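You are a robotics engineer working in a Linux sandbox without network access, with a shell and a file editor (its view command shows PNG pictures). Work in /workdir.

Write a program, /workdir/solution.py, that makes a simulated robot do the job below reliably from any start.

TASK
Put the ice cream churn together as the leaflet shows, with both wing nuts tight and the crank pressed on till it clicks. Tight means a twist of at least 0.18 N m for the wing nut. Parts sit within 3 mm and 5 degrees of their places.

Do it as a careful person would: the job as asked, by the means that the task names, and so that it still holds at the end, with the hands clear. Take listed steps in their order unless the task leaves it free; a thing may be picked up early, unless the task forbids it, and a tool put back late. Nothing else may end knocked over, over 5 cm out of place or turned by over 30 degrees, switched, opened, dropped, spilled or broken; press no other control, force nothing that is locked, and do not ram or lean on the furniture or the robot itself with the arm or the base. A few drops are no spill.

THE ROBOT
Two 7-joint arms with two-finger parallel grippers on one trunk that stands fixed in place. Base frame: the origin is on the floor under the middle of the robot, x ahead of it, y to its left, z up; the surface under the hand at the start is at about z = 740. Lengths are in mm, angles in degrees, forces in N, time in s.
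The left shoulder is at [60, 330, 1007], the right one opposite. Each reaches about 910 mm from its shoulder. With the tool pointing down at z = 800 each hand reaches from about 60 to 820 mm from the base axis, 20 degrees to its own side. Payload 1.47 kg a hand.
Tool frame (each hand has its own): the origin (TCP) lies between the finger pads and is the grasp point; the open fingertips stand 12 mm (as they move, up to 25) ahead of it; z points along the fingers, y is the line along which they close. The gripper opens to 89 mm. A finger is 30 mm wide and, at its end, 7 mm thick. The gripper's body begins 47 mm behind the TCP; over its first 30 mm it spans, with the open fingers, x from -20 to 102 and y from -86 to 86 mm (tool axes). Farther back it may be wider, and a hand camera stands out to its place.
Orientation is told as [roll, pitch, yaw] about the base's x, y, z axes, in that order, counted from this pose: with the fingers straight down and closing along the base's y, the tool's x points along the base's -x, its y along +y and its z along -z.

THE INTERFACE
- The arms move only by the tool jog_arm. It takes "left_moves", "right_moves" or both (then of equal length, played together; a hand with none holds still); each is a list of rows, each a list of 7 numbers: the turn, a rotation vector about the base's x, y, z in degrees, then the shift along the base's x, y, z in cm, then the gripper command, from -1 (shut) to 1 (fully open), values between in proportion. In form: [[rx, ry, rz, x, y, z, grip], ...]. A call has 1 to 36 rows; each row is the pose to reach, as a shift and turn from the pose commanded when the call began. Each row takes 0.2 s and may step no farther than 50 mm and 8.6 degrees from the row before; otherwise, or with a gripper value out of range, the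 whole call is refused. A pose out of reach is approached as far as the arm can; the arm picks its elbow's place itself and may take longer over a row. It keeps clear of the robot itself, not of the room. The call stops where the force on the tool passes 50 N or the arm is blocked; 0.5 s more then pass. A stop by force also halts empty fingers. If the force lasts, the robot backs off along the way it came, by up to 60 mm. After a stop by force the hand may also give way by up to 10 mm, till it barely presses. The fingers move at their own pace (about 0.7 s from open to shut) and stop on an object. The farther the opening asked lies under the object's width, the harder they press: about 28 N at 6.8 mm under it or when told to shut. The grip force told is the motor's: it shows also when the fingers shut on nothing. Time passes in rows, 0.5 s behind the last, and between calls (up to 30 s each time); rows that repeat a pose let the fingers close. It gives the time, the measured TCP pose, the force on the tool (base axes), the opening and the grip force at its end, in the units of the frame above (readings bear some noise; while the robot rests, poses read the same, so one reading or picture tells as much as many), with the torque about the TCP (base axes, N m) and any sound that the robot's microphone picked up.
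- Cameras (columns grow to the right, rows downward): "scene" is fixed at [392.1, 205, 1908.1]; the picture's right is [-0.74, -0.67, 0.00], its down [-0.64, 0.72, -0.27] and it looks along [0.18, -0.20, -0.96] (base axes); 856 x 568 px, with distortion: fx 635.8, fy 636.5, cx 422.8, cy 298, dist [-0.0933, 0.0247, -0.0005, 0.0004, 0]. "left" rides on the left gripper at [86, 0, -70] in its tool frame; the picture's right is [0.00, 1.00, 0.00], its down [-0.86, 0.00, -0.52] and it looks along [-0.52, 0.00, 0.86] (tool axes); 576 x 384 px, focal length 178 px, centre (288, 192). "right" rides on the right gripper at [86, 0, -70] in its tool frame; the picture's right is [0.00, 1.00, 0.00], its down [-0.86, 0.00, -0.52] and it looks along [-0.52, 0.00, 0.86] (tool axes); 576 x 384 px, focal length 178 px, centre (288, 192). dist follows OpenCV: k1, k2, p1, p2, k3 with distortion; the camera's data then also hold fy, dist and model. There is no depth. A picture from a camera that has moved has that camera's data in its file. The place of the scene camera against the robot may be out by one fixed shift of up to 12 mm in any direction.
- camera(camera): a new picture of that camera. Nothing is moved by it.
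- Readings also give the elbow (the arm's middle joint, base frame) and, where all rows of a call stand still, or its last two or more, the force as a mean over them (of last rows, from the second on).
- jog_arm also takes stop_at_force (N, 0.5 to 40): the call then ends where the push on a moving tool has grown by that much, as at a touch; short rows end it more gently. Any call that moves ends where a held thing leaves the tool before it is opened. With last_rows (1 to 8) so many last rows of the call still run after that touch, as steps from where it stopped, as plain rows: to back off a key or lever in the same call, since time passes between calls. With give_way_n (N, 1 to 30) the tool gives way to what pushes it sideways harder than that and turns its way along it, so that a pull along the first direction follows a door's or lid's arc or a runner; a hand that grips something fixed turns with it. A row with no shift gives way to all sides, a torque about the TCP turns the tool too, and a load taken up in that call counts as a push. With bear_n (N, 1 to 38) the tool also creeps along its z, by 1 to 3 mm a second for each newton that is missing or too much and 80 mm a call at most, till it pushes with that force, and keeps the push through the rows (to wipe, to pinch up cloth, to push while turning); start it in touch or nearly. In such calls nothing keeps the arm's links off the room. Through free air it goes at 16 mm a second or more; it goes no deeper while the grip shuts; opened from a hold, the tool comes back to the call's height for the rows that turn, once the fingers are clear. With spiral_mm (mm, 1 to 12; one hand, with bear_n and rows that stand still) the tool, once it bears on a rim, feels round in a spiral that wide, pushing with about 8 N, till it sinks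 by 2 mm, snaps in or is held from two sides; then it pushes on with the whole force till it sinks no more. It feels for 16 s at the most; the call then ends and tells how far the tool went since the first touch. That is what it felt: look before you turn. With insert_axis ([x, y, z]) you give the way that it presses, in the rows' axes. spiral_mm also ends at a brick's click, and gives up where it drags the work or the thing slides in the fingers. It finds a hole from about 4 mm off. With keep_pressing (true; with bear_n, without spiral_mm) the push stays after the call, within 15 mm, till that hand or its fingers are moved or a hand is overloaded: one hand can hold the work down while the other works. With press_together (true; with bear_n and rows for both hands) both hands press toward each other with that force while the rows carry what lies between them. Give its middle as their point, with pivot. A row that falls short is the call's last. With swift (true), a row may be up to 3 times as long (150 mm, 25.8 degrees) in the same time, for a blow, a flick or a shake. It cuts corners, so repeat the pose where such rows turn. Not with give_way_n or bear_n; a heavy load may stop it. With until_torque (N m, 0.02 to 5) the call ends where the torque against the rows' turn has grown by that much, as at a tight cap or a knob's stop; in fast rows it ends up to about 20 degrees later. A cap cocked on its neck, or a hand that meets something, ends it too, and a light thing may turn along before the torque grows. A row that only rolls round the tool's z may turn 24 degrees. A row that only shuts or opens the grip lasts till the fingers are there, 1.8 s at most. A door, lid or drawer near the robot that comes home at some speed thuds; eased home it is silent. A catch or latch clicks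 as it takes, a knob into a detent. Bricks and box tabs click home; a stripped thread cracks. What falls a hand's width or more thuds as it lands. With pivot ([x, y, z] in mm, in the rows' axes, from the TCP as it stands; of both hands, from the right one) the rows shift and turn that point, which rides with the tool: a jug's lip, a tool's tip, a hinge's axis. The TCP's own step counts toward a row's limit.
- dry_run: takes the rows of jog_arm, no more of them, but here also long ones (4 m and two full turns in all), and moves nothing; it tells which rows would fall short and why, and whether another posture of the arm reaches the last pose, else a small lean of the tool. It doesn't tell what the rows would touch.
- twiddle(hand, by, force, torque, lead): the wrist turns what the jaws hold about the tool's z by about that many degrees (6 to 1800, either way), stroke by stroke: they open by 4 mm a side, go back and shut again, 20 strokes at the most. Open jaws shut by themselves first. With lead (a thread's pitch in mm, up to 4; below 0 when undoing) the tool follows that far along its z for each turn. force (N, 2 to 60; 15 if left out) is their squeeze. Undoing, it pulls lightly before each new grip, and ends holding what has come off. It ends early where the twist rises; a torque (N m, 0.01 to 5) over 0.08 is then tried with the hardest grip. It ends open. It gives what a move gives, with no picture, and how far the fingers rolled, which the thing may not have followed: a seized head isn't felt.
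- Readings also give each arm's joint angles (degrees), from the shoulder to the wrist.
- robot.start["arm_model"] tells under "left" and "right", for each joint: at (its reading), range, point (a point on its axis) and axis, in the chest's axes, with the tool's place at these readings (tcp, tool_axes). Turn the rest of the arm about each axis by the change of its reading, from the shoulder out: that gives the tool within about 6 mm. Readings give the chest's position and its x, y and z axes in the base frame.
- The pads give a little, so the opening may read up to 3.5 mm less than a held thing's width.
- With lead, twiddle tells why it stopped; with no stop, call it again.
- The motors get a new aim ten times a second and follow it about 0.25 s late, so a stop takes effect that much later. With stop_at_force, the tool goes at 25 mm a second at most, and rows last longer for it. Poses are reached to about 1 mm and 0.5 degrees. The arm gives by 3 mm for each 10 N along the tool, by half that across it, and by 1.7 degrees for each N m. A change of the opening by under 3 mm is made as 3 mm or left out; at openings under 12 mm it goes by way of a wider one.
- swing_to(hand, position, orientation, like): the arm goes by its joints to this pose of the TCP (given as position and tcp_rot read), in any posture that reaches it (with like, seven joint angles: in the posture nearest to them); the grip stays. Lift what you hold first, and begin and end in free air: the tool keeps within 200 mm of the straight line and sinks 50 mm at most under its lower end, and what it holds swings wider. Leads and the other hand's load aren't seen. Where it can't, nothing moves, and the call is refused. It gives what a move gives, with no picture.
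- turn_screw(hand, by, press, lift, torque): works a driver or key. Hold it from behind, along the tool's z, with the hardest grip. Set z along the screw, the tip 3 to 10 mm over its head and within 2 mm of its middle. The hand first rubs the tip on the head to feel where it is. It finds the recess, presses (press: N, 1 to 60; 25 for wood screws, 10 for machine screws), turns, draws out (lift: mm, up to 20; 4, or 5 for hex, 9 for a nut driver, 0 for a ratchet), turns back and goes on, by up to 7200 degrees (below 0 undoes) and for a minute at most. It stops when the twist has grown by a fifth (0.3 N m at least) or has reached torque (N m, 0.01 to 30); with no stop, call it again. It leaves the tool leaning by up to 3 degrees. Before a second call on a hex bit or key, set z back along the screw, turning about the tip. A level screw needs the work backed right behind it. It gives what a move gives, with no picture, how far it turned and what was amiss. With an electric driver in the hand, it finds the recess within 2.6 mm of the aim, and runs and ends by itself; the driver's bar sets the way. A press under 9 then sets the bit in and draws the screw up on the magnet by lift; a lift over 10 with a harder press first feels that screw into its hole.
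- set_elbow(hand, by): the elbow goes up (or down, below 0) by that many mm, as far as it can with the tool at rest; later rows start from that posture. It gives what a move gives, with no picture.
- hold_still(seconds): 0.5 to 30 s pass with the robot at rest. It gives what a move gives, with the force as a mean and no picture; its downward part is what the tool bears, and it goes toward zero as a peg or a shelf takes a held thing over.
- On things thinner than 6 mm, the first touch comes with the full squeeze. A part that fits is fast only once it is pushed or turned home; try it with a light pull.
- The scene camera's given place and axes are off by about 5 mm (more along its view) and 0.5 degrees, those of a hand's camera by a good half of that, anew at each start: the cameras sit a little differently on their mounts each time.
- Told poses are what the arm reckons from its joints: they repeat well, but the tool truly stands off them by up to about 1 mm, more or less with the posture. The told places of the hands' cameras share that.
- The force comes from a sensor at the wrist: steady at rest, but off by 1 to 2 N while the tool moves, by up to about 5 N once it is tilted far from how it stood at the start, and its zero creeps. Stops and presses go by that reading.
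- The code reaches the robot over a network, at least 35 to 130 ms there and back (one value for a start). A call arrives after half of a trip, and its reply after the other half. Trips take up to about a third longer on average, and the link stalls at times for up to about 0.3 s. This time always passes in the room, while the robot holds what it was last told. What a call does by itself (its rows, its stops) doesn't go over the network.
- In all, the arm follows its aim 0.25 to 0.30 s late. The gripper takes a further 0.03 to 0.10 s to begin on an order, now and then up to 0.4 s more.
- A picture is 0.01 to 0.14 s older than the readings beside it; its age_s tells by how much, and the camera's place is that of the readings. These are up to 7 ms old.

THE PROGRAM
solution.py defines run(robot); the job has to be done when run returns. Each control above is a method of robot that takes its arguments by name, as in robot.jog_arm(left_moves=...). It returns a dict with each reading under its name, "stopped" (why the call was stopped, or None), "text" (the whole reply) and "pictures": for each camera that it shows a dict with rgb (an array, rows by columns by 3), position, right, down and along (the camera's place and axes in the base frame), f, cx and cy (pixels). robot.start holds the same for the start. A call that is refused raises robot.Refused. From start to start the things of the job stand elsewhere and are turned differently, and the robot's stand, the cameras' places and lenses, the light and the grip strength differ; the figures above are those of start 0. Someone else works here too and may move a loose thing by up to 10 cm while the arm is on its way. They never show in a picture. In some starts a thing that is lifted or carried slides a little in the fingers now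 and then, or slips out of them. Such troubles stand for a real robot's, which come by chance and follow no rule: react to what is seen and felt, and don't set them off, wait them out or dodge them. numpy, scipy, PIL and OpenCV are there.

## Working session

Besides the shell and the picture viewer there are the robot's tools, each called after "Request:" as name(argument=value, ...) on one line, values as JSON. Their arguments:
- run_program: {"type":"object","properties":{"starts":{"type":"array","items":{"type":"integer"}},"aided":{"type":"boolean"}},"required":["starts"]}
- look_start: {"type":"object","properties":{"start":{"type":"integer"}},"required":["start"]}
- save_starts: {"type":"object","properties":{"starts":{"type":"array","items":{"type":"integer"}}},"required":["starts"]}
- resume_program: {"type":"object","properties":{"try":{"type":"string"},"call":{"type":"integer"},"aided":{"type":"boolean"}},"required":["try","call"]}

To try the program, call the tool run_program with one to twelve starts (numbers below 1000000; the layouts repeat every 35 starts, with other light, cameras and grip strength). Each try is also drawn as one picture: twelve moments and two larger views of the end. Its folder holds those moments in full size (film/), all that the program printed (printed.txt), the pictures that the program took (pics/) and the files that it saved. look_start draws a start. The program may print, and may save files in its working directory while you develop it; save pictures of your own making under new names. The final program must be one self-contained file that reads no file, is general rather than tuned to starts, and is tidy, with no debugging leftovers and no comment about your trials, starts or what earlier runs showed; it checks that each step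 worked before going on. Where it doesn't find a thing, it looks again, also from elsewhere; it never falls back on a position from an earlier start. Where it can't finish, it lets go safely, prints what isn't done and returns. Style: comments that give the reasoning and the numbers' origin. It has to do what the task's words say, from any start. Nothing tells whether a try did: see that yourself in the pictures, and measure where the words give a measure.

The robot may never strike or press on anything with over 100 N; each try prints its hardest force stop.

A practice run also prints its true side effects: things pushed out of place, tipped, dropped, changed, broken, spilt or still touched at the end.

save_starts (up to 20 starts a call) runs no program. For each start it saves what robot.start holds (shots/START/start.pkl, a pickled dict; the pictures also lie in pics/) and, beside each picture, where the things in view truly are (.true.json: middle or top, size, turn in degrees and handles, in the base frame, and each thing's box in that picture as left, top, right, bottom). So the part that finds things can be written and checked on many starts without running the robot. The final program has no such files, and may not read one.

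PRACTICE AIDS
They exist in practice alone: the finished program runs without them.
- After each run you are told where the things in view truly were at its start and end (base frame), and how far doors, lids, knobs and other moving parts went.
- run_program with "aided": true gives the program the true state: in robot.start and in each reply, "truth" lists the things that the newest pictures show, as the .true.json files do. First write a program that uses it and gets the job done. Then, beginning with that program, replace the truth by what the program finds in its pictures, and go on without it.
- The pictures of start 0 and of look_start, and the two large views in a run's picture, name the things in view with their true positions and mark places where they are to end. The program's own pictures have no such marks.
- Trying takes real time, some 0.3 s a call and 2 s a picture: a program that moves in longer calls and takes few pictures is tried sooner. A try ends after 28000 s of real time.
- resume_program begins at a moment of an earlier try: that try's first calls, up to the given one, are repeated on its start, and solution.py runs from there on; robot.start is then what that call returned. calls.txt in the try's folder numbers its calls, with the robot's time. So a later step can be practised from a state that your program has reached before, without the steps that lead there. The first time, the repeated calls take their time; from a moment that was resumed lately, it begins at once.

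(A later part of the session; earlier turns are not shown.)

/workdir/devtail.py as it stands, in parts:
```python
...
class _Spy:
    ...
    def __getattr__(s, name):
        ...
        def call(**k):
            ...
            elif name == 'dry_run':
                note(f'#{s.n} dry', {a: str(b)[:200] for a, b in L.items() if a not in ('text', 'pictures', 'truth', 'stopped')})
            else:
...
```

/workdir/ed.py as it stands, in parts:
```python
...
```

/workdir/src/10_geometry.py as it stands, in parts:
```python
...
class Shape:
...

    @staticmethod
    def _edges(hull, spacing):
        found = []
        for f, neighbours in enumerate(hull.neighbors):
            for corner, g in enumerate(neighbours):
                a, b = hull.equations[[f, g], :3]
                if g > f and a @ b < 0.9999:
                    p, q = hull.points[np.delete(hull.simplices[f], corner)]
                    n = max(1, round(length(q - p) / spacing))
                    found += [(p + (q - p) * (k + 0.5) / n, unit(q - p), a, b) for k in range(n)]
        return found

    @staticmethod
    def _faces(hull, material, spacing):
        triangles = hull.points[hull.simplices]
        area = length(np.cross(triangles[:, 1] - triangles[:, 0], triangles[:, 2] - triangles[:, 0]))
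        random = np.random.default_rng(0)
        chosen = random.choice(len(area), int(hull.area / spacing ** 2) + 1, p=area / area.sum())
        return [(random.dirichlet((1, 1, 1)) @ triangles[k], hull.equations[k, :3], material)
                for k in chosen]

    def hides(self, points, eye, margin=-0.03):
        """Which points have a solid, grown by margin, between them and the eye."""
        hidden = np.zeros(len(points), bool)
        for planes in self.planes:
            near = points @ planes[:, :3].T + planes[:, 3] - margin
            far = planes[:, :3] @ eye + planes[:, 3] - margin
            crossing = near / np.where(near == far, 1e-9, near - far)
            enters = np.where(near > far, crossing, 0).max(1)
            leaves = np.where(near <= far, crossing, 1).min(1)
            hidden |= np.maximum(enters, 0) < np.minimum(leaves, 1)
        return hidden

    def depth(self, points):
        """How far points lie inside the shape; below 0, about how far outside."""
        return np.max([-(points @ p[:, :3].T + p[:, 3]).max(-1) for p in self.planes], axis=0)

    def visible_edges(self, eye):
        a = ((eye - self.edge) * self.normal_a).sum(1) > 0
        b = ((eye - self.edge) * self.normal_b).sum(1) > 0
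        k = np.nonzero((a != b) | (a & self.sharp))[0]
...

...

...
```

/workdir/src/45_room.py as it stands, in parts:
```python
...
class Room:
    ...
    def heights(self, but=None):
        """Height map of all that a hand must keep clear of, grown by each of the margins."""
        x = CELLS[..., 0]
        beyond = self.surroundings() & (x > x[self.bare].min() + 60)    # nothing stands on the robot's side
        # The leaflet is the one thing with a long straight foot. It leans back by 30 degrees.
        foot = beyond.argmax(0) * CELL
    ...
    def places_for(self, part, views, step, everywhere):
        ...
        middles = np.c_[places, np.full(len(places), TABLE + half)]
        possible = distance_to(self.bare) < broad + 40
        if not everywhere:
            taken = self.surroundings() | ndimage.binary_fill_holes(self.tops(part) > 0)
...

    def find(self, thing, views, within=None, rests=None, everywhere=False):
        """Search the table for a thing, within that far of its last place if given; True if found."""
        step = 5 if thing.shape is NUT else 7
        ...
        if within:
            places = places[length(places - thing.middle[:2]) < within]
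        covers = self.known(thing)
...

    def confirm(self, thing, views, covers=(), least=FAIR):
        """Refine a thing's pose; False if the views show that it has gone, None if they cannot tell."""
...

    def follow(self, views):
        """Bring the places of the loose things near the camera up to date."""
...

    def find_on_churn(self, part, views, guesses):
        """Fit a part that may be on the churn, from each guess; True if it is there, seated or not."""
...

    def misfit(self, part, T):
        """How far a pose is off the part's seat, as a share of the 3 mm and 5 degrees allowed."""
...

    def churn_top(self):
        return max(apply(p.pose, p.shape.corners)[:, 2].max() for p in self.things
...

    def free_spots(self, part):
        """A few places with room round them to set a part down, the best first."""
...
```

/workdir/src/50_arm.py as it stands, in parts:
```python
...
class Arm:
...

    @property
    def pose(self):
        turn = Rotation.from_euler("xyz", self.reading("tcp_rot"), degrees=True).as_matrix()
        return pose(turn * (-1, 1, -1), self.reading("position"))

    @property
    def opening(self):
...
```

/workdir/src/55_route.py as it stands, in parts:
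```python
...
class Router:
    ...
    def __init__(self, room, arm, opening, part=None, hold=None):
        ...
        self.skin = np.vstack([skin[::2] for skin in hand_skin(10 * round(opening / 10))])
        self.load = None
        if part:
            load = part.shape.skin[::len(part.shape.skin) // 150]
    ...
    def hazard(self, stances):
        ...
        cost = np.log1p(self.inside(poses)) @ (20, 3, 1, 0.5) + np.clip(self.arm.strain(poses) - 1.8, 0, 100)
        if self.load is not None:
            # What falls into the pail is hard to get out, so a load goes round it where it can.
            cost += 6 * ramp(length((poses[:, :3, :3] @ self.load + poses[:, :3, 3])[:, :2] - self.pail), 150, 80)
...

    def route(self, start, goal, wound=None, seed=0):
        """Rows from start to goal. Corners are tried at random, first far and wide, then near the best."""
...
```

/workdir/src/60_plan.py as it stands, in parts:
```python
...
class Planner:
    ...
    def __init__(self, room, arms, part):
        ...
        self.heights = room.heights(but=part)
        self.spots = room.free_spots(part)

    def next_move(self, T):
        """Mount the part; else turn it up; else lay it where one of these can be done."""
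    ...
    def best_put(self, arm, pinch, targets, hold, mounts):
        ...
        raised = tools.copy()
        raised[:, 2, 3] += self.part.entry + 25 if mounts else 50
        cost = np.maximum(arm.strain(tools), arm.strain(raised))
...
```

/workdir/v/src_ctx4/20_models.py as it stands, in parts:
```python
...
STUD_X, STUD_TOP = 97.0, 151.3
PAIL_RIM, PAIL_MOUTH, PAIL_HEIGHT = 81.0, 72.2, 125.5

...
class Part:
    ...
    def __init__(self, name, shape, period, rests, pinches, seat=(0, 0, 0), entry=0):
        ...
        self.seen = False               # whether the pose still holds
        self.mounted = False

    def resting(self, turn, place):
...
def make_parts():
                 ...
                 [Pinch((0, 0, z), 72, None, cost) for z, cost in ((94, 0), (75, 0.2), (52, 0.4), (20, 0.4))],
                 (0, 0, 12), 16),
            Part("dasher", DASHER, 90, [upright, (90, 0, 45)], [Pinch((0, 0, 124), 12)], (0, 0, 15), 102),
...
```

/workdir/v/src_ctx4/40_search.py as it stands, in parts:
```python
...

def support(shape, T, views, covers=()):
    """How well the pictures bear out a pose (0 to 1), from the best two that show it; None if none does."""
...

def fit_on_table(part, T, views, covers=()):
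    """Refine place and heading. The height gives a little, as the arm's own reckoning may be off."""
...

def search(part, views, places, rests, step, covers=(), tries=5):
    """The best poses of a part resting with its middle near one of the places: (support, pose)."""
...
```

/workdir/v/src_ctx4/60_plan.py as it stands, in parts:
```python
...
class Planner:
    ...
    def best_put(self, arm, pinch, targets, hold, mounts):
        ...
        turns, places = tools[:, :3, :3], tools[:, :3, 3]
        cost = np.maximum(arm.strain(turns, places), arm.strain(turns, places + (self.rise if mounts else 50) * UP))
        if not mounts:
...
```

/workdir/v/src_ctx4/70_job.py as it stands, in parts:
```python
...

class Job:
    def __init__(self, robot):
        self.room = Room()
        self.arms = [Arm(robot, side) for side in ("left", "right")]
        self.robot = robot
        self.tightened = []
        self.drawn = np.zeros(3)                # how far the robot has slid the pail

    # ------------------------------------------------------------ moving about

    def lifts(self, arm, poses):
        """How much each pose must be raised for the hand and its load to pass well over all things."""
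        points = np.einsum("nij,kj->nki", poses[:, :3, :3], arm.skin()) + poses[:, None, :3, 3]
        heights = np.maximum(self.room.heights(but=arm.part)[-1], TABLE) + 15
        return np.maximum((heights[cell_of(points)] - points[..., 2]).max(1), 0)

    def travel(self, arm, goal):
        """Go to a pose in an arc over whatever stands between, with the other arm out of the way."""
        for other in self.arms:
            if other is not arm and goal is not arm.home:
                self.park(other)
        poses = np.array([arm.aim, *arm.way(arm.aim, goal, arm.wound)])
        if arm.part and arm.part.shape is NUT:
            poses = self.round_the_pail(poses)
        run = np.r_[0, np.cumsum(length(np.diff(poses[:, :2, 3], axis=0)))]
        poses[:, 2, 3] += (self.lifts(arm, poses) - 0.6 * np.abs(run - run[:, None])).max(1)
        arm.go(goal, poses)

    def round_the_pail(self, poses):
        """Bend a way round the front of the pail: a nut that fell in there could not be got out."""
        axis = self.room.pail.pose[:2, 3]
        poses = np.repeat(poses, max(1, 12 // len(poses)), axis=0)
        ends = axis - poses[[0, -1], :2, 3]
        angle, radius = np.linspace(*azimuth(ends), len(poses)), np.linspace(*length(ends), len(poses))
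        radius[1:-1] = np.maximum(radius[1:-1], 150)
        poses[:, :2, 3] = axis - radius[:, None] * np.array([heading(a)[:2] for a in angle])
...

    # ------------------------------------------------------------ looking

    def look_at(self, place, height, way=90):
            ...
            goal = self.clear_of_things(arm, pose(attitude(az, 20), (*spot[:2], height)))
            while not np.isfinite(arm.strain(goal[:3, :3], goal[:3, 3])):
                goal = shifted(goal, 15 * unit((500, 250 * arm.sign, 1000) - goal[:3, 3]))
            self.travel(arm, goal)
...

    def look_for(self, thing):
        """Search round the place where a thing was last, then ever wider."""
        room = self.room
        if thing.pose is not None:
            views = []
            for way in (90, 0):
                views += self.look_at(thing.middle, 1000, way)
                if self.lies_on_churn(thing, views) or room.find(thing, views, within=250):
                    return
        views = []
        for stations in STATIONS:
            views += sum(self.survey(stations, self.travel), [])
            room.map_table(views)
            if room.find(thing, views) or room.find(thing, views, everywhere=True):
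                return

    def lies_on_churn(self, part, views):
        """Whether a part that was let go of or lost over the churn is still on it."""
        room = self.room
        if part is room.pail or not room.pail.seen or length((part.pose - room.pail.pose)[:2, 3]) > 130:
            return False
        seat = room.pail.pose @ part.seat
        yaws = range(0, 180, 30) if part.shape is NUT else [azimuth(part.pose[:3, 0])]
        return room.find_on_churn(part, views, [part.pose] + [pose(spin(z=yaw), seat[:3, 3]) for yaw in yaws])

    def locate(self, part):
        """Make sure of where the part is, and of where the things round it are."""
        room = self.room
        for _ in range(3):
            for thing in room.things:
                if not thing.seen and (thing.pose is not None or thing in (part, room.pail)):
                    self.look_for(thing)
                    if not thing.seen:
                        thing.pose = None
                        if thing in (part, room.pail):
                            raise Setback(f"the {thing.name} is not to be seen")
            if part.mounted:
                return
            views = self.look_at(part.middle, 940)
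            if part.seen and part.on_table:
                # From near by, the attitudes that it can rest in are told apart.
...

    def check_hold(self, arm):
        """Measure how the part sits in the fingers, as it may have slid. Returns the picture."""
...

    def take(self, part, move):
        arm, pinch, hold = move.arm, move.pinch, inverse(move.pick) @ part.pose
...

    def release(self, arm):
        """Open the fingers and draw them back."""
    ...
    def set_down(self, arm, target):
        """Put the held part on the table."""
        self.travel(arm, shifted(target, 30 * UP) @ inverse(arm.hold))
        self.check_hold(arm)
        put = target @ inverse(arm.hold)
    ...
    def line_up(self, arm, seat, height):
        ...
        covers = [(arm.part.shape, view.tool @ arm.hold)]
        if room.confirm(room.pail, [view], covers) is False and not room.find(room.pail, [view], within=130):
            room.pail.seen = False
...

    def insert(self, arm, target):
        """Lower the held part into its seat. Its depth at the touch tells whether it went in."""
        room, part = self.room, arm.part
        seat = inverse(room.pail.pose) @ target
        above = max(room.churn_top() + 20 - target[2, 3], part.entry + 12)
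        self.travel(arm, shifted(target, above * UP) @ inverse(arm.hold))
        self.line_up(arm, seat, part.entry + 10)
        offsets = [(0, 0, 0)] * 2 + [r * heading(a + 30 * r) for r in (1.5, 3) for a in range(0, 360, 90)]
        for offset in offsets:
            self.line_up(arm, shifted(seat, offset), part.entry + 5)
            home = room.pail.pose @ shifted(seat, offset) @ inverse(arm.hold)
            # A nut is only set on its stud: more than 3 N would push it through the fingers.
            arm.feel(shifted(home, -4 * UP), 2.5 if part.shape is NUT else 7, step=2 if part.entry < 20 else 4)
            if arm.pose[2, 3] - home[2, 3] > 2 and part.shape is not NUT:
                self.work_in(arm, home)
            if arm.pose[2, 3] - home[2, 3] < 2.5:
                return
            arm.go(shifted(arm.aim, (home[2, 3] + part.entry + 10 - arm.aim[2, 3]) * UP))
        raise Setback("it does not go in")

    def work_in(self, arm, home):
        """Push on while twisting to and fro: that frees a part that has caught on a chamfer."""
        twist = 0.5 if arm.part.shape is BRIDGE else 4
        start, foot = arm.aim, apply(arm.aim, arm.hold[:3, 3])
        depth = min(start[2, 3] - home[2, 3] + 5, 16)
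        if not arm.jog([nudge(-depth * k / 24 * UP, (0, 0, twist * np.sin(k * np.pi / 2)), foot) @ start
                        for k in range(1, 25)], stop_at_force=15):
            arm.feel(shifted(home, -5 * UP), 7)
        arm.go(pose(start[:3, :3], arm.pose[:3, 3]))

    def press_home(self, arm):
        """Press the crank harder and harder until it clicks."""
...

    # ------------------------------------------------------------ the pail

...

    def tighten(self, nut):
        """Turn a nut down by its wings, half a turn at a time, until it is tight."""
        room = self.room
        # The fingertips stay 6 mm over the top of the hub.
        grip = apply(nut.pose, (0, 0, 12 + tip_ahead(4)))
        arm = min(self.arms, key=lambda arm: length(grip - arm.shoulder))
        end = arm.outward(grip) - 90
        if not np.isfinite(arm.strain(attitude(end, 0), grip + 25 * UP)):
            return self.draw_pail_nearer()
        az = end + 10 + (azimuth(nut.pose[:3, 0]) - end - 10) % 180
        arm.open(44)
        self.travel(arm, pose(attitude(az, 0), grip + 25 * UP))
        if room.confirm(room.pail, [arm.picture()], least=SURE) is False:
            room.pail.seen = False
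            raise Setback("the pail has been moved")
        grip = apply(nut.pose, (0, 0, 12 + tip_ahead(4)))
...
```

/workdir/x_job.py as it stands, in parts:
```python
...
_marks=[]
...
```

```bash
cd /workdir && python3 - <<'E'
from ed import *
RT='src/55_route.py'
sub(RT,'''        self.load = None
        if part:''','''        self.load, self.shunned = None, []
        if part:''')
sub(RT,'''        if self.load is not None:
''','''        for stance in self.shunned:
            cost += 10 * ramp(length((stances - stance) * self.SCALE), 110, 40)
        if self.load is not None:
''')
between(RT,'    def route(',None,'''    def route(self, start, goal):
        """Rows between two stances. Corners are tried at random, first far and wide, then near the best."""
        random = np.random.default_rng(len(self.shunned))
        ends = np.array([start, goal])
        way, hazard = self.cheapest(ends)
        corners = np.vstack([ends + (0, 0, rise, 0, 0, 0) for rise in (25, 60, 120)])
        for spread in (1.0, 0.5, 0.25) if hazard > 0.01 else ():
            share = random.uniform(-0.2, len(way) - 0.8, 120)
            tried = np.array([np.interp(share, range(len(way)), column) for column in way.T]).T
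            tried += spread * random.normal(size=tried.shape) * (80, 80, 25, 25, 12, 0)
            tried[::2, 2] += self.lifts(poses_of(tried[::2])) + random.uniform(0, 25 * spread, 60)
            tried = tried[np.argsort(self.hazard(tried).round(), kind="stable")[:25]]
            way, _ = self.cheapest(np.vstack([ends, corners, tried]))
            corners = way[1:-1]
        return rows_through(way)

    def way(self, goal, before=(), after=()):
        """Rows to a goal that touch nothing, and that the arm can play between the poses before and after."""
        arm = self.arm
        start = arm.stance(before[-1]) if before else arm.stance(arm.aim, arm.wound)
        for _ in range(4):
            rows = self.route(start, arm.stance(goal))
            touching = self.inside(np.array([*poses_of(start[None]), *rows]))[:, 0]
            reached = arm.reaches([*before, *rows, *after]) - len(before)
            if reached == len(rows) + len(after) and touching.max() <= touching[[0, -1]].max() + 1:
                return rows
            self.shunned.append(arm.stance(rows[np.clip(reached, 0, len(rows) // 2)]))
        arm.failed.append([goal, *after][-1])
        raise Setback("there is no free way")
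''')
sub(PL,'''        self.spots = room.free_spots(part)
''','''        self.spots = room.free_spots(part)
        self.rise = room.rise(part)
''')
sub(PL,"self.part.entry + 25 if mounts else 50","self.rise if mounts else 50")

# ---- search
between(SE,'def support(','def fit_on_table','''def support(shape, T, views, covers=(), whole=0.8):
    """How well the pictures bear out a pose (0 to 1), from the best two that show it; None if none does.

    A picture counts in full if it shows the share `whole` of the outline.
    """
    marks = [edges * ramp(colour, 0.05, 0.4) * ramp(shown, 0.2, whole) for edges, colour, shown
             in (agreement(shape, T, view, covers) for view in views) if shown > 0.5]
    return np.mean(sorted(marks)[-2:]) if marks else None


''')
between(SE,'def search(',None,'''def guesses_at(shape, turn, middles, views, masks, step, count):
    """The best few of the poses with that turn and with the middle at those places: (score, pose)."""
    origins = middles - turn @ shape.middle
    scores = np.array([rough_scores(shape, turn, origins, view, clear, step) for view, clear in zip(views, masks)])
    # A likeness in several views counts for more than one in a single view.
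    scores = np.nansum(scores, axis=0) / (np.isfinite(scores).sum(0) + 0.3)
    return [(scores[k], pose(turn, origins[k])) for k in np.argsort(-scores)[:count] if scores[k] > 0]


def distinct(part, guesses, count, apart):
    """The best poses that lie well apart."""
    points = part.shape.corners[::7] if part.period else np.array([(0, 0, 0), 2 * part.shape.middle])
    kept = []
    for _, T in sorted(guesses, key=lambda guess: -guess[0]):
        if all(length(apply(T, points) - apply(other, points)).max() > apart for other in kept):
            kept.append(T)
            if len(kept) == count:
                break
    return kept


def search(part, views, places, rests, step, covers):
    """The best poses of a part resting with its middle near one of the places: (support, pose)."""
    shape, found = part.shape, []
    masks = [view.uncovered(covers) for view in views]
    for rest in rests:
        period = part.period if abs(rest[2, 2]) > 0.999 else 360
        count = max(1, round(period / min(20, 75 * step / shape.radius)))
        height = apply(part.resting(rest, np.zeros(2)), shape.middle)[2]
        middles = np.c_[places, np.full(len(places), height)]
        guesses = [guess for k in range(count)
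                   for guess in guesses_at(shape, spin(z=k * period / count) @ rest, middles, views, masks, step, 12)]
        for T in distinct(part, guesses, 5, min(0.7 * shape.radius, 25)):
            T = fit_on_table(part, T, views, covers)
            found.append((support(shape, T, views, covers) or 0.0, T))
    return sorted(found, key=lambda f: -f[0])


def search_askew(part, views, places, ground):
    """Likely poses of a part in any attitude, let down onto a height map with its middle over the places."""
    shape, random = part.shape, np.random.default_rng(0)
    masks, guesses = [view.clear for view in views], []
    points = shape.skin[::len(shape.skin) // 100] - shape.middle
    for way, yaw in itertools.product(shape.aspects[0], range(0, part.period or 1, 30)):
        turn = spin(z=azimuth(way)) @ spin(y=np.degrees(np.arccos(way[2]))) @ spin(z=yaw)
        turned = points @ turn.T
        heights = (ground[cell_of(places[:, None] + turned[:, :2])] - turned[:, 2]).max(1)
        guesses += guesses_at(shape, turn, np.c_[places, heights], views, masks, 14, 3)
    # The best are shaken by less and less, and the best of those kept.
    for count, step in ((60, 11), (30, 8), (20, 5), (12, 3)):
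        guesses = [guess for T in distinct(part, guesses, count, 12) for shake in range(10)
                   for guess in guesses_at(shape, spin(*random.normal(0, 0.7 * step * (shake > 0), 3)) @ T[:3, :3],
                                           apply(T, shape.middle) + random.normal(0, 0.6 * step, (80, 3)),
                                           views, masks, step, 1)]
    return distinct(part, guesses, 10, 8)
''')

# ---- room
between(RO,'    def confirm(','    def follow(','''    def confirm(self, thing, views, covers=()):
        """Refine a thing's pose; False if the views show that it has gone, None if they cannot tell."""
        covers = [*self.known(thing), *covers]
        if not thing.on_table:
            return self.find_off_table(thing, views, [thing.pose], FAIR)
        if support(thing.shape, thing.pose, views, covers) is None:
            return None
        T = fit_on_table(thing, thing.pose, views, covers)
        if (support(thing.shape, T, views, covers, whole=0.5) or 0) < FAIR:
            return False
        self.place(thing, T)
        return True

''')
between(RO,'    def find_on_churn(','    def misfit(','''    def find_off_table(self, part, views, guesses, least=SURE):
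        """Fit a part that rests on others, from each guess; True if it is there.

        Steel mirrors the pail, so only the edges count, and of what is in the pail only the top.
        """
        covers = [(PAIL_DEPTHS, self.pail.pose)] + [(p.shape, p.pose) for p in self.parts
                                                    if p.mounted and p.shape not in (CAN, DASHER)]
        found = []
        for T in guesses:
            T = fit(part.shape, T, views, [3, 3, 3, 3, 3, 10], covers=covers, about=apply(T, part.shape.middle))
            found.append((np.mean(sorted(agreement(part.shape, T, view, covers)[0] for view in views)[-2:]), T))
        mark, T = max(found, key=lambda f: f[0], default=(0, None))
        if mark > least:
            self.place(part, T)
        return mark > least

    def find_askew(self, part, views, near):
        """Search for a part that has come to rest on or against something; True if found."""
        places = np.mgrid[-130:131:9, -130:131:9].reshape(2, -1).T
        places = places[length(places) < 135] + near[:2]
        floor = TABLE + PAIL_FLOOR * (length(CELLS - self.pail.pose[:2, 3]) < PAIL_MOUTH)
        ground = np.maximum(self.tops(part), floor)
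        return self.find_off_table(part, views, search_askew(part, views, places, ground))

''')
between(RO,'    def churn_top(','    def free_spots(','''    def rise(self, part):
        """How far above its seat a part is clear of all the churn."""
        top = max(apply(p.pose, p.shape.corners)[:, 2].max() for p in self.things if p.mounted or p is self.pail)
        return max(top + 20 - apply(self.pail.pose, part.seat[:3, 3])[2], part.entry + 12)

''')
sub(RO,'''        possible = distance_to(self.bare) < broad + 40
''','''        x = CELLS[..., 0]
        possible = (distance_to(self.bare) < broad + 40) & (x > np.percentile(x[self.bare], 1))
''')
sub(M,'PAIL_RIM, PAIL_MOUTH, PAIL_HEIGHT = 81.0, 72.2, 125.5','PAIL_RIM, PAIL_MOUTH, PAIL_HEIGHT, PAIL_FLOOR = 81.0, 72.2, 125.5, 12.0')
sub(M,'(0, 0, 12), 16)','(0, 0, PAIL_FLOOR), 16)')
sub(M,'''        self.mounted = False
''','''        self.handled = self.mounted = self.fast = False     # fast: screwed tight, or clicked home
''')
E
cat > t12.py <<'E'
# askew search on logged views:  t12.py RUN partname first last mounted-count
from lib import *
import sys,time
run,name,a,b,n=sys.argv[1],sys.argv[2],*map(int,sys.argv[3:6])
L,V,things=job_views(run); room=Room(); part=[p for p in room.parts if name in p.name][0]
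views=V[a:b+1]
tr={t['name']:t for P in L[:b+1] for t in P['truth'] or []}
room.place(room.pail,true_pose(tr['ice cream pail']))
for p in room.parts[:n]: room.join(p,room.pail.pose@p.seat)
print([t for t in L[b]['truth'] if SHAPES.get(t['name']) is part.shape])
_s=search_askew
def search_askew(*a):
    global G
    G=_s(*a); return G
t0=time.time(); r=room.find_askew(part,views,room.pail.middle); print(r,time.time()-t0)
covers=[(PAIL_DEPTHS,room.pail.pose)]+[(p.shape,p.pose) for p in room.parts if p.mounted and p.shape not in (CAN,DASHER)]
for T in G:
    F=fit(part.shape,T,views,[3,3,3,3,3,10],covers=covers)
    print(apply(T,part.shape.middle),round(lean(T)),'->',apply(F,part.shape.middle),round(lean(F)),np.array([agreement(part.shape,F,v,covers)[::2] for v in views]).T.ravel())
if r: tile([draw(v,[(part.shape,part.pose)],90,2,covers) for v in views],4)
E
timeout 500 python3 t12.py 022_start1 can 9 12 0
```

```text
[{'name': 'cream can', 'centre': [658.0, -95.0, 812.0], 'size': [72.0, 72.0, 105.0], 'yaw': 4.0, 'tilt': 16, 'foot_top_z': [748.0, 877.0]}]
True 11.564371585845947Traceback (most recent call last):
  File "/workdir/t12.py", line 17, in <module>
    for T in G:
             ^
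NameError: name 'G' is not defined
```

```bash
cd /workdir && sed -i 's/^t0=time.time(); r=room/import lib; lib.search_askew=search_askew\nt0=time.time(); r=room/' t12.py && timeout 500 python3 t12.py 022_start1 can 9 12 0
```

```text
[{'name': 'cream can', 'centre': [658.0, -95.0, 812.0], 'size': [72.0, 72.0, 105.0], 'yaw': 4.0, 'tilt': 16, 'foot_top_z': [748.0, 877.0]}]
True 11.487011909484863
[663.7  -85.53 807.3 ] 2 -> [657.48 -95.33 812.56] 15 [0.98 1.   0.99 1.   0.66 0.67 0.65 0.71]
[656.61 -95.32 814.21] 15 -> [657.41 -95.51 812.68] 16 [0.98 1.   0.98 1.   0.66 0.67 0.65 0.71]
[653.32 -93.77 814.43] 18 -> [657.33 -95.48 812.7 ] 16 [0.99 0.99 0.99 1.   0.66 0.67 0.66 0.71]
[657.05 -95.48 813.23] 165 -> [657.5  -95.46 812.69] 164 [0.97 1.   0.97 1.   0.52 0.52 0.51 0.58]
[ 660.35 -100.4   814.02] 19 -> [657.46 -95.62 812.71] 16 [0.98 0.99 0.99 1.   0.66 0.67 0.66 0.71]
[654.92 -83.75 809.78] 13 -> [657.31 -95.28 812.59] 16 [0.99 1.   0.98 1.   0.66 0.67 0.66 0.72]
[667.6  -86.2  803.77] 177 -> [662.88 -88.03 804.11] 176 [0.75 0.79 0.65 0.93 0.49 0.5  0.49 0.53]
[662.91 -80.43 806.8 ] 6 -> [658.77 -91.57 811.03] 11 [0.8  0.94 0.76 1.   0.66 0.67 0.66 1.  ]
[654.44 -98.71 815.17] 21 -> [657.34 -95.55 812.73] 16 [0.99 0.99 0.99 1.   0.66 0.67 0.65 0.71]
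[673.05 -89.19 812.48] 10 -> [661.82 -92.48 811.45] 10 [0.81 0.88 0.8  0.98 0.66 0.67 0.66 0.7 ]
```

View /workdir/v/m.png

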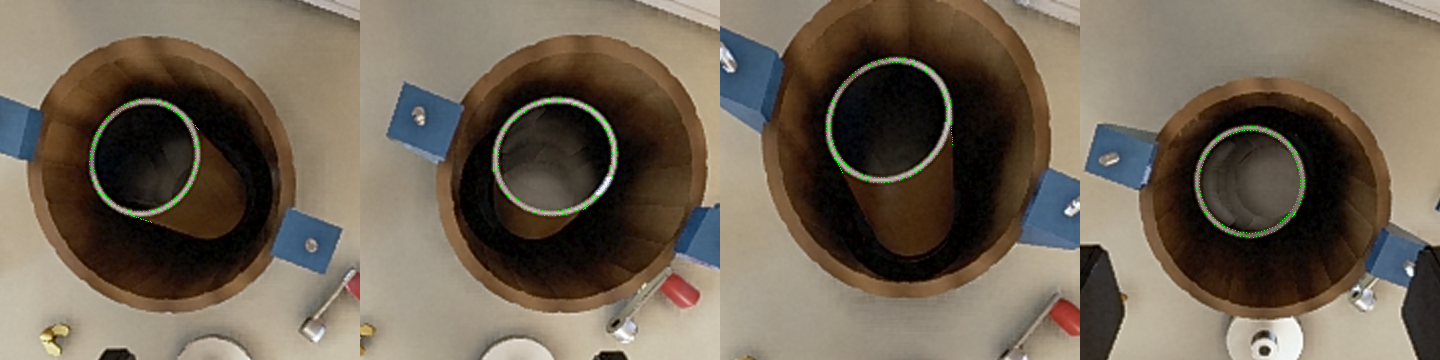

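```bash
cd /workdir && python3 - <<'E'
from ed import *
sub(RO,'''            found.append((np.mean(sorted(agreement(part.shape, T, view, covers)[0] for view in views)[-2:]), T))
        mark, T = max(found, key=lambda f: f[0], default=(0, None))
''','''            edges, _, shown = np.array([agreement(part.shape, T, view, covers) for view in views]).T
            found.append(((edges * shown ** 0.3).mean(), np.sort(edges)[-2:].mean(), T))
        _, mark, T = max(found, key=lambda f: f[0], default=(0, 0, None))
''')
between(JO,'class Job:','    # ------------------------------------------------------------ looking','''class Job:
    def __init__(self, robot):
        self.robot, self.room = robot, Room()
        self.arms = [Arm(robot, side) for side in ("left", "right")]
        self.drawn = np.zeros(3)                # how far the robot has slid the pail

    # ------------------------------------------------------------ moving about

    def router(self, arm):
        return Router(self.room, arm, arm.opening, arm.part, arm.hold)

    def travel(self, arm, goal, then=()):
        """Go to a pose round and over whatever stands between, in a posture that suits the poses to come."""
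        if goal is not arm.home:
            self.make_room(arm)
        router = self.router(arm)
        for _ in range(3):
            if arm.play(router.way(goal, after=then)):
                return
            router.shunned.append(arm.stance(arm.aim))
        arm.failed.append(goal)
        raise Setback("the arm fell short")

    def park(self, arm):
        if length(arm.aim[:3, 3] - arm.home[:3, 3]) > 5:
            self.travel(arm, arm.home)
            arm.unwind()

    def make_room(self, arm):
        self.park(self.arms[arm is self.arms[0]])

    def clear_of_things(self, arm, T):
        return shifted(T, self.router(arm).lifts(T[None])[0] * UP)

''')
sub(JO,'''            while not np.isfinite(arm.strain(goal[:3, :3], goal[:3, 3])):
''','''            while not np.isfinite(arm.strain(goal)):
''')
between(JO,'    def look_for(','    def check_hold(','''    def look_for(self, thing):
        """Search round the place where a thing was last, then ever wider."""
        room, views = self.room, []
        if thing.pose is not None or thing.handled:
            place = (room.pail if thing.pose is None else thing).middle
            for way in (90, 0):
                views += self.look_at(place, 1000, way)
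                if self.find_at_seat(thing, views, place) or room.find(thing, views, place, 250):
                    return
            if thing.handled and room.find_askew(thing, views, place):
                return
        views = []
        for stations in STATIONS:
            views += sum(self.survey(stations, self.travel), [])
            room.map_table(views)
            if room.find(thing, views) or room.find(thing, views, everywhere=True):
                return

    def find_at_seat(self, part, views, place):
        """Whether a part that was let go of or lost at a place has come to rest in its seat."""
        room = self.room
        seat = room.pail.pose @ part.seat
        if not part.handled or length(place[:2] - room.pail.pose[:2, 3]) > 150:
            return False
        if not room.find_off_table(part, views, [seat @ pose(spin(z=yaw)) for yaw in range(0, part.period or 1, 30)]):
            return False
        # The seats centre the parts: one that is not home is off by far more than is allowed.
        part.seen = room.misfit(part, part.pose) < 1.5
        if part.seen and (part.shape is not CRANK or part.fast):
            room.join(part, part.pose)
        return part.seen

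    def recover(self, part):
        """Look for the pail, the part, and any other thing that is no longer where it was."""
        for thing in self.room.things:
            needed = thing in (part, self.room.pail)
            if not thing.seen and (needed or thing.pose is not None):
                self.look_for(thing)
                if not thing.seen:
                    thing.pose = thing.pose if thing is self.room.pail else None
                    if needed:
                        raise Setback(f"the {thing.name} is not to be seen")

    def locate(self, part):
        """Make sure of where the part is, and of where the things round it are."""
        self.recover(part)
        for _ in range(3):
            if part.mounted:
                return
            views = self.look_at(part.middle, 940)
            there = part.seen
            if there and part.on_table:
                # From near by, the attitudes that it can rest in are told apart.
                self.room.find(part, views, part.middle, 12)
            self.recover(part)
            if there:
                return

''')
between(JO,'    def take(','    def release(','''    def above(self, part, move):
        """The tool's pose over the pick, with the fingertips well above the part."""
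        tips = apply(move.pick, hand_skin(opening_for(move.pinch))[0])[:, 2].min()
        return shifted(move.pick, max(30, apply(part.pose, part.shape.corners)[:, 2].max() + 12 - tips) * UP)

    def plan(self, part):
        """The next move for a part, after a rehearsal of all its ways; None if there is none."""
        room = self.room
        for _ in range(8):
            move = Planner(room, self.arms, part).next_move(part.pose)
            if not move:
                return None
            arm = move.arm
            self.make_room(arm)
            # What the arm cannot do counts against the next plan.
            with contextlib.suppress(Setback):
                rows = Router(room, arm, opening_for(move.pinch)).way(self.above(part, move), after=[move.pick])
                loaded = Router(room, arm, move.pinch.width, part, move.hold)
                lifted = shifted(move.pick, self.lift(part, loaded, move.pick) * UP)
                rise = room.rise(part) if move.mounts else 30
                loaded.way(shifted(move.put, rise * UP), [*rows, move.pick, lifted], [move.put])
                return move
            self.park(arm)
        return None

    @staticmethod
    def lift(part, router, tool):
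        """How far a part is lifted straight up: off the table, or right out of what it lies in."""
        return 40 if part.on_table else max(router.lifts(tool[None])[0], 40)

    def take(self, part, move):
        arm, pinch, planned = move.arm, move.pinch, part.pose
        arm.open(opening_for(pinch))
        self.travel(arm, self.above(part, move), [move.pick])
        part.seen = self.room.confirm(part, [arm.picture()]) is not False
        pick = part.pose @ inverse(planned) @ move.pick
        if not part.period:
            pick = shifted(move.pick, apply(part.pose, pinch.centre) - apply(planned, pinch.centre))
        if not part.seen or length((pick - move.pick)[:3, 3]) > 6:
            raise Setback("it has been moved")
        arm.go(pose(pick[:3, :3], (*pick[:2, 3], arm.aim[2, 3])))
        part.handled = True
        # Where the tips must get right down to the table, they feel for it and rise to their height.
        closed, opened = (apply(pick, hand_skin(w)[0])[:, 2].min() - TABLE for w in (pinch.width, opening_for(pinch)))
        if closed < 2:
            arm.feel(shifted(pick, -(opened + 2.5) * UP), 4, step=2)
            arm.go(shifted(arm.pose, opened * UP))
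        else:
            arm.feel(pick, 6)
        if abs(arm.pose[2, 3] - pick[2, 3]) > 3:
            arm.failed.append(pick)
            raise Setback("the fingers came down on something")
        arm.open(0)
        # The pads give by up to 3.5 mm.
        if not -5 < arm.opening - pinch.width < 3:
            arm.failed.append(pick)
            raise Setback("the fingers did not close on it")
        arm.part, arm.hold, arm.held_width = part, squared(inverse(arm.pose) @ part.pose, pinch), arm.opening
        lifted = shifted(arm.aim, self.lift(part, self.router(arm), arm.aim) * UP)
        if part.on_table:
            arm.go(lifted)
        elif arm.feel(lifted, 12):
            # A crank that fell on its shaft may have clicked home unheard.
            part.fast = part.shape is CRANK
            self.release(arm)
            part.seen = False
            raise Setback("it does not come free")

''')
sub(JO,'''        self.travel(arm, shifted(target, 30 * UP) @ inverse(arm.hold))
''','''        self.travel(arm, shifted(target, 30 * UP) @ inverse(arm.hold), [target @ inverse(arm.hold)])
''')
sub(JO,"not room.find(room.pail, [view], within=130)","not room.find(room.pail, [view], room.pail.middle, 130)")
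between(JO,'    def insert(','    def work_in(','''    def insert(self, arm, target):
        """Lower the held part into its seat; if it misses, try again, and then a little to each side."""
        room, part = self.room, arm.part
        seat, put = inverse(room.pail.pose) @ target, target @ inverse(arm.hold)
        self.travel(arm, shifted(put, room.rise(part) * UP), [put])
        self.line_up(arm, seat, part.entry + 10)
        for offset in [(0, 0, 0)] * 2 + [r * heading(a + 30 * r) for r in (1.5, 3) for a in range(0, 360, 90)]:
            self.line_up(arm, shifted(seat, offset), part.entry + 5)
            home = room.pail.pose @ shifted(seat, offset) @ inverse(arm.hold)
            if (self.set_on_stud if part.shape is NUT else self.push_in)(arm, home):
                return
            arm.go(shifted(arm.aim, (home[2, 3] + part.entry + 10 - arm.aim[2, 3]) * UP))
        raise Setback("it does not go in")

    @staticmethod
    def set_on_stud(arm, home):
        """Touch the stud with the nut; True if a light pull shows that the thread has caught it."""
        arm.feel(shifted(home, -4 * UP), 2.5, step=2)           # more would push it through the fingers
        return arm.feel(shifted(arm.aim, 5 * UP), 4, step=1)

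    def push_in(self, arm, home):
        """Lower the part till it bears; True if its depth shows that it is in."""
        arm.feel(shifted(home, -4 * UP), 7, step=2 if arm.part.entry < 20 else 4)
        if arm.pose[2, 3] - home[2, 3] > 2:
            self.work_in(arm, home)
        return arm.pose[2, 3] - home[2, 3] < 2.5

''')
between(JO,'    def press_home(','    # ------------------------------------------------------------ the pail','''    @staticmethod
    def press_home(arm):
        """Press the crank harder and harder until it clicks."""
        crank = arm.part
        try:
            for force in (15, 24, 32, 40):
                if not arm.clicked:
                    arm.feel(shifted(arm.aim, -(0.3 * force + 5) * UP), force, step=0.7)
        finally:
            crank.fast = arm.clicked
        arm.go(arm.pose)
        if not crank.fast:
            raise Setback("it did not click")

    def advance(self, part):
        """One pick and put towards mounting the part."""
        self.locate(part)
        if part.mounted:
            return
        move = self.plan(part)
        if not move:
            return self.draw_pail_nearer()
        arm, origin = move.arm, part.pose if part.on_table else None
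        self.take(part, move)
        try:
            if move.mounts:
                arm.clicked = False
                self.insert(arm, move.target)
                if part.shape is CRANK:
                    self.press_home(arm)
                self.release(arm)
                part.seen = self.find_at_seat(part, [arm.picture()], part.middle)
            else:
                self.set_down(arm, move.target)
        except Setback:
            if arm.part:
                arm.failed.append(move.put)
                if origin is None:
                    origin = part.resting(move.target[:3, :3], self.room.free_spots(part)[0])
                self.set_down(arm, origin)
            raise
        if angles_of(move.put)[1] > 45:
            self.park(arm)

''')
between(JO,'    def tighten(','def run(',"""    def tighten(self, nut):
        \"\"\"Turn a nut down by its wings, half a turn at a time, until it is tight.\"\"\"
        room = self.room
        self.recover(nut)
        arm = min(self.arms, key=lambda arm: length(nut.middle - arm.shoulder))
        end = arm.outward(nut.middle) - 90

        def on_wings(az, above=0):
            # The fingertips stay 2 mm over the top of the hub.
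            return pose(attitude(az, 0), apply(nut.pose, (0, 0, 12 + tip_ahead(4) + above)))

        def wings():
            return end + 10 + (azimuth(nut.pose[:3, 0]) - end - 10) % 180

        def turned(start, az):
            nut.seat = shifted(nut.seat, (az - start) / 360 * UP)               # the thread's pitch is 1 mm
            room.join(nut, pose(spin(z=az)))

        if not np.isfinite(arm.strain(on_wings(end, 25))):
            return self.draw_pail_nearer()
        arm.open(44)
        self.travel(arm, on_wings(wings(), 25), [on_wings(wings())])
        if room.confirm(room.pail, [arm.picture()]) is False:
            room.pail.seen = False
            raise Setback("the pail has been moved")
        arm.go(on_wings(wings(), 20))
        if arm.feel(on_wings(wings()), 5):
            raise Setback("the fingers came down on something")
        for _ in range(24):
            start, zero = wings(), arm.reading("moment")[2]
            arm.open(0)
            if not 1.5 < arm.opening < 8:
                raise Setback("the fingers did not close on the wings")
            goal = shifted(on_wings(end), (end - start) / 360 * UP)
            stopped = arm.jog(rows_through([arm.stance(arm.aim, start), arm.stance(goal)]), until_torque=0.1)
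            az = end + wrap(angles_of(arm.pose)[0] - end - 90) + 90
            turned(start, az)
            # After a stop, the twist grows by 0.01 N m a degree: go on in small steps.
            for _ in range(15 * stopped):
                az -= 3
                arm.jog([on_wings(az)] * 2)
                turned(az + 3, az)
                if arm.reading("moment")[2] - zero > TIGHT:
                    nut.fast = True
                    return self.release(arm)
            arm.open(44)
            arm.go(on_wings(wings()))
        raise Setback("it turns without getting tight")

    # ------------------------------------------------------------ the whole

    def work_on(self, part):
        if not part.mounted:
            return self.advance(part)
        try:
            self.tighten(part)
        except Setback:
            part.mounted = part.seen = False            # it has to be looked at anew
            raise

    def persist(self, part, done, step, tries):
        \"\"\"Repeat a step until it is done; False if the tries run out.\"\"\"
        for _ in range(tries):
            if done(part):
                break
            try:
                step(part)
            except (Setback, self.robot.Refused) as trouble:
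                print(f"{part.name}: {trouble}")
                self.hands_clear()
        return done(part)

    def hands_clear(self):
        for arm in self.arms:
            with contextlib.suppress(Setback, self.robot.Refused):
                if length(arm.aim[:3, 3] - arm.home[:3, 3]) > 5:
                    self.release(arm)
            with contextlib.suppress(Setback, self.robot.Refused):
                self.park(arm)

    def assemble(self):
        self.first_look()
        for part in self.room.parts:
            if not self.persist(part, lambda part: part.done, self.work_on, 18):
                break
        # Things may end 50 mm out of place at most.
        self.persist(self.room.pail, lambda _: length(self.drawn) < 44, lambda _: self.slide_pail(-self.drawn), 3)


""")
between(JO,'    undone = [',None,'''    undone = [f"the {part.name} is not {'tight' if part.mounted else 'on'}" for part in job.room.parts if not part.done]
    print("Not done: " + "; ".join(undone) if undone else "The churn is put together.")
''')
sub(M,'''    @property
    def on_table(self):''','''    @property
    def done(self):
        return self.mounted and (self.fast or self.shape is not NUT)

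    @property
    def on_table(self):''')
sub(RO,'''    def find(self, thing, views, within=None, rests=None, everywhere=False):
        """Search the table for a thing, within that far of its last place if given; True if found."""''','''    def find(self, thing, views, near=None, within=None, rests=None, everywhere=False):
        """Search the table for a thing, all over or within that far of a place; True if found."""''')
sub(RO,"thing.middle[:2]) < within]","near[:2]) < within]")
sub('x_job.py',"""_wrap(Room,'find',None,lambda s,r,b,t,v,**k:f"{t.name} {r} {_mk()} w{k.get('within')} "+""","""_wrap(Room,'find',None,lambda s,r,b,t,v,*a,**k:f"{t.name} {r} {_mk()} w{a[1:]} "+""")
sub('x_job.py',"""_wrap(Room,'find_on_churn',None,lambda s,r,b,p,*a:f"{p.name} {r} mounted {p.mounted}")""","""_wrap(Room,'find_off_table',None,lambda s,r,b,p,v,g,*a:f"{p.name} {r} n{len(g)} "+(f'{_p(p.pose)} '+_f([agreement(p.shape,p.pose,w,[(PAIL_DEPTHS,s.pail.pose)])[0] for w in v],2)+_err(p,p.pose) if r else ''))
_wrap(Job,'slide_pail',lambda s,d:_f(d))""")
sub('x_job.py',"az%.0f t%.0f>az%.0f t%.0f px%.0f d%.1f w%d'%(","az%.0f t%.0f r%.0f>az%.0f t%.0f px%.0f d%.1f w%d'%(")
sub('x_job.py',"a[0],a[1],b[0]","a[0],a[1],a[2],b[0]")
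sub('devtail.py',"""                note(f'#{s.n} dry', {a: str(b)[:200] for a, b in L.items() if a not in ('text', 'pictures', 'truth', 'stopped')})""","""                if 'every row is in reach' not in L: note(f'#{s.n} dry', len(k.get('left_moves') or k['right_moves']), re.sub(r'(, \\d+)+', '..', L['text'])[:200])""")
E
cat > t13.py <<'E'
# planner + router on all layouts (no dry run)
from t10 import *
Arm.reaches=lambda s,p:len(p)
def one(s):
    cv2.setNumThreads(1)
    room,arms=synth(s); out=[]; tot=time.time(); tr=[]
    if room is None: return f'{s} no pail'
    job=Job(R); job.room=room; job.arms=arms; job.park=lambda a:None
    for a in arms: a.aim=a.home; a.wound=0
    for p in room.parts:
        if p.pose is None: out.append('?'+p.name[:5]); continue
        seq=[]; n0=sum(len(a.failed) for a in arms); t0=time.time()
        for k in range(4):
            m=job.plan(p); seq.append(m)
            if not m and k<2:
                room.place(room.pail,shifted(room.pail.pose,(-40,0,0))); continue
            if not m: break
            p.pose=m.target
            if m.mounts: break
        n=sum(len(a.failed) for a in arms)-n0; tr.append(round(time.time()-t0))
        if n or None in seq or max(m.cost for m in seq)>LIM or len(seq)>(3 if p.name=='crank' else 2 if p.shape is NUT else 1): out.append(f'{p.name[:5]} f{n}: '+' ; '.join(map(desc,seq)))
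        room.join(p,room.pail.pose@p.seat)
    return f'{s} {room.pail.pose[:2,3].round()} {tr} '+'\n      '.join(out)
if __name__=='__main__':
    for r in Pool(2).imap(one,[int(a) for a in sys.argv[1:]] or range(35)): print(r,flush=True)
E
export OMP_NUM_THREADS=1; timeout 550 python3 t13.py 0 1 7 24 6 9
```

```text
0 [655.   0.] [2, 1, 4, 1, 0, 1, 7] 
1 [ 655. -100.] [4, 3, 5, 1, 0, 0, 5] 
7 [ 655. -100.] [9, 1, 3, 1, 0, 1, 9] crank f0: r lean90@512,23 c13.8 az-5 t5>az180 t5 px-3 d2.0 w24 ; l lean0@443,-10 c5.1 az-0 t-25>az-100 t65 px-0 d5.7 w24 ; r M c3.9 az80 t5>az0 t5 px0 d7.0 w24
24 [565.  50.] [1, 1, 4, 2, 3, 2, 5] right f0: NONE ; l M c7.0 az116 t-15>az-15 t75 px0 d2.7 w34
6 [605. 100.] [3, 2, 5, 1, 1, 1, 9] 
9 [705. -50.] [6, 1, 6, 1, 1, 1, 5] 
```

```bash
cd /workdir && wc -l src/* && grep -n "find_on_churn\|lies_on_churn\|tightened\|churn_top" src/* x_job.py; sed -n '/def slide_pail/,/the wing nuts/p' src/70_job.py | head -5
```

```text
  189 src/10_geometry.py
  149 src/20_models.py
  244 src/30_vision.py
  153 src/40_search.py
  200 src/45_room.py
  171 src/50_arm.py
   96 src/55_route.py
  173 src/60_plan.py
  485 src/70_job.py
 1860 total
    def slide_pail(self, shift):
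        """Slide the pail over the table by its near wall."""
        pail = self.room.pail
        self.look_at(pail.middle, 1020)
        if not pail.seen:
```

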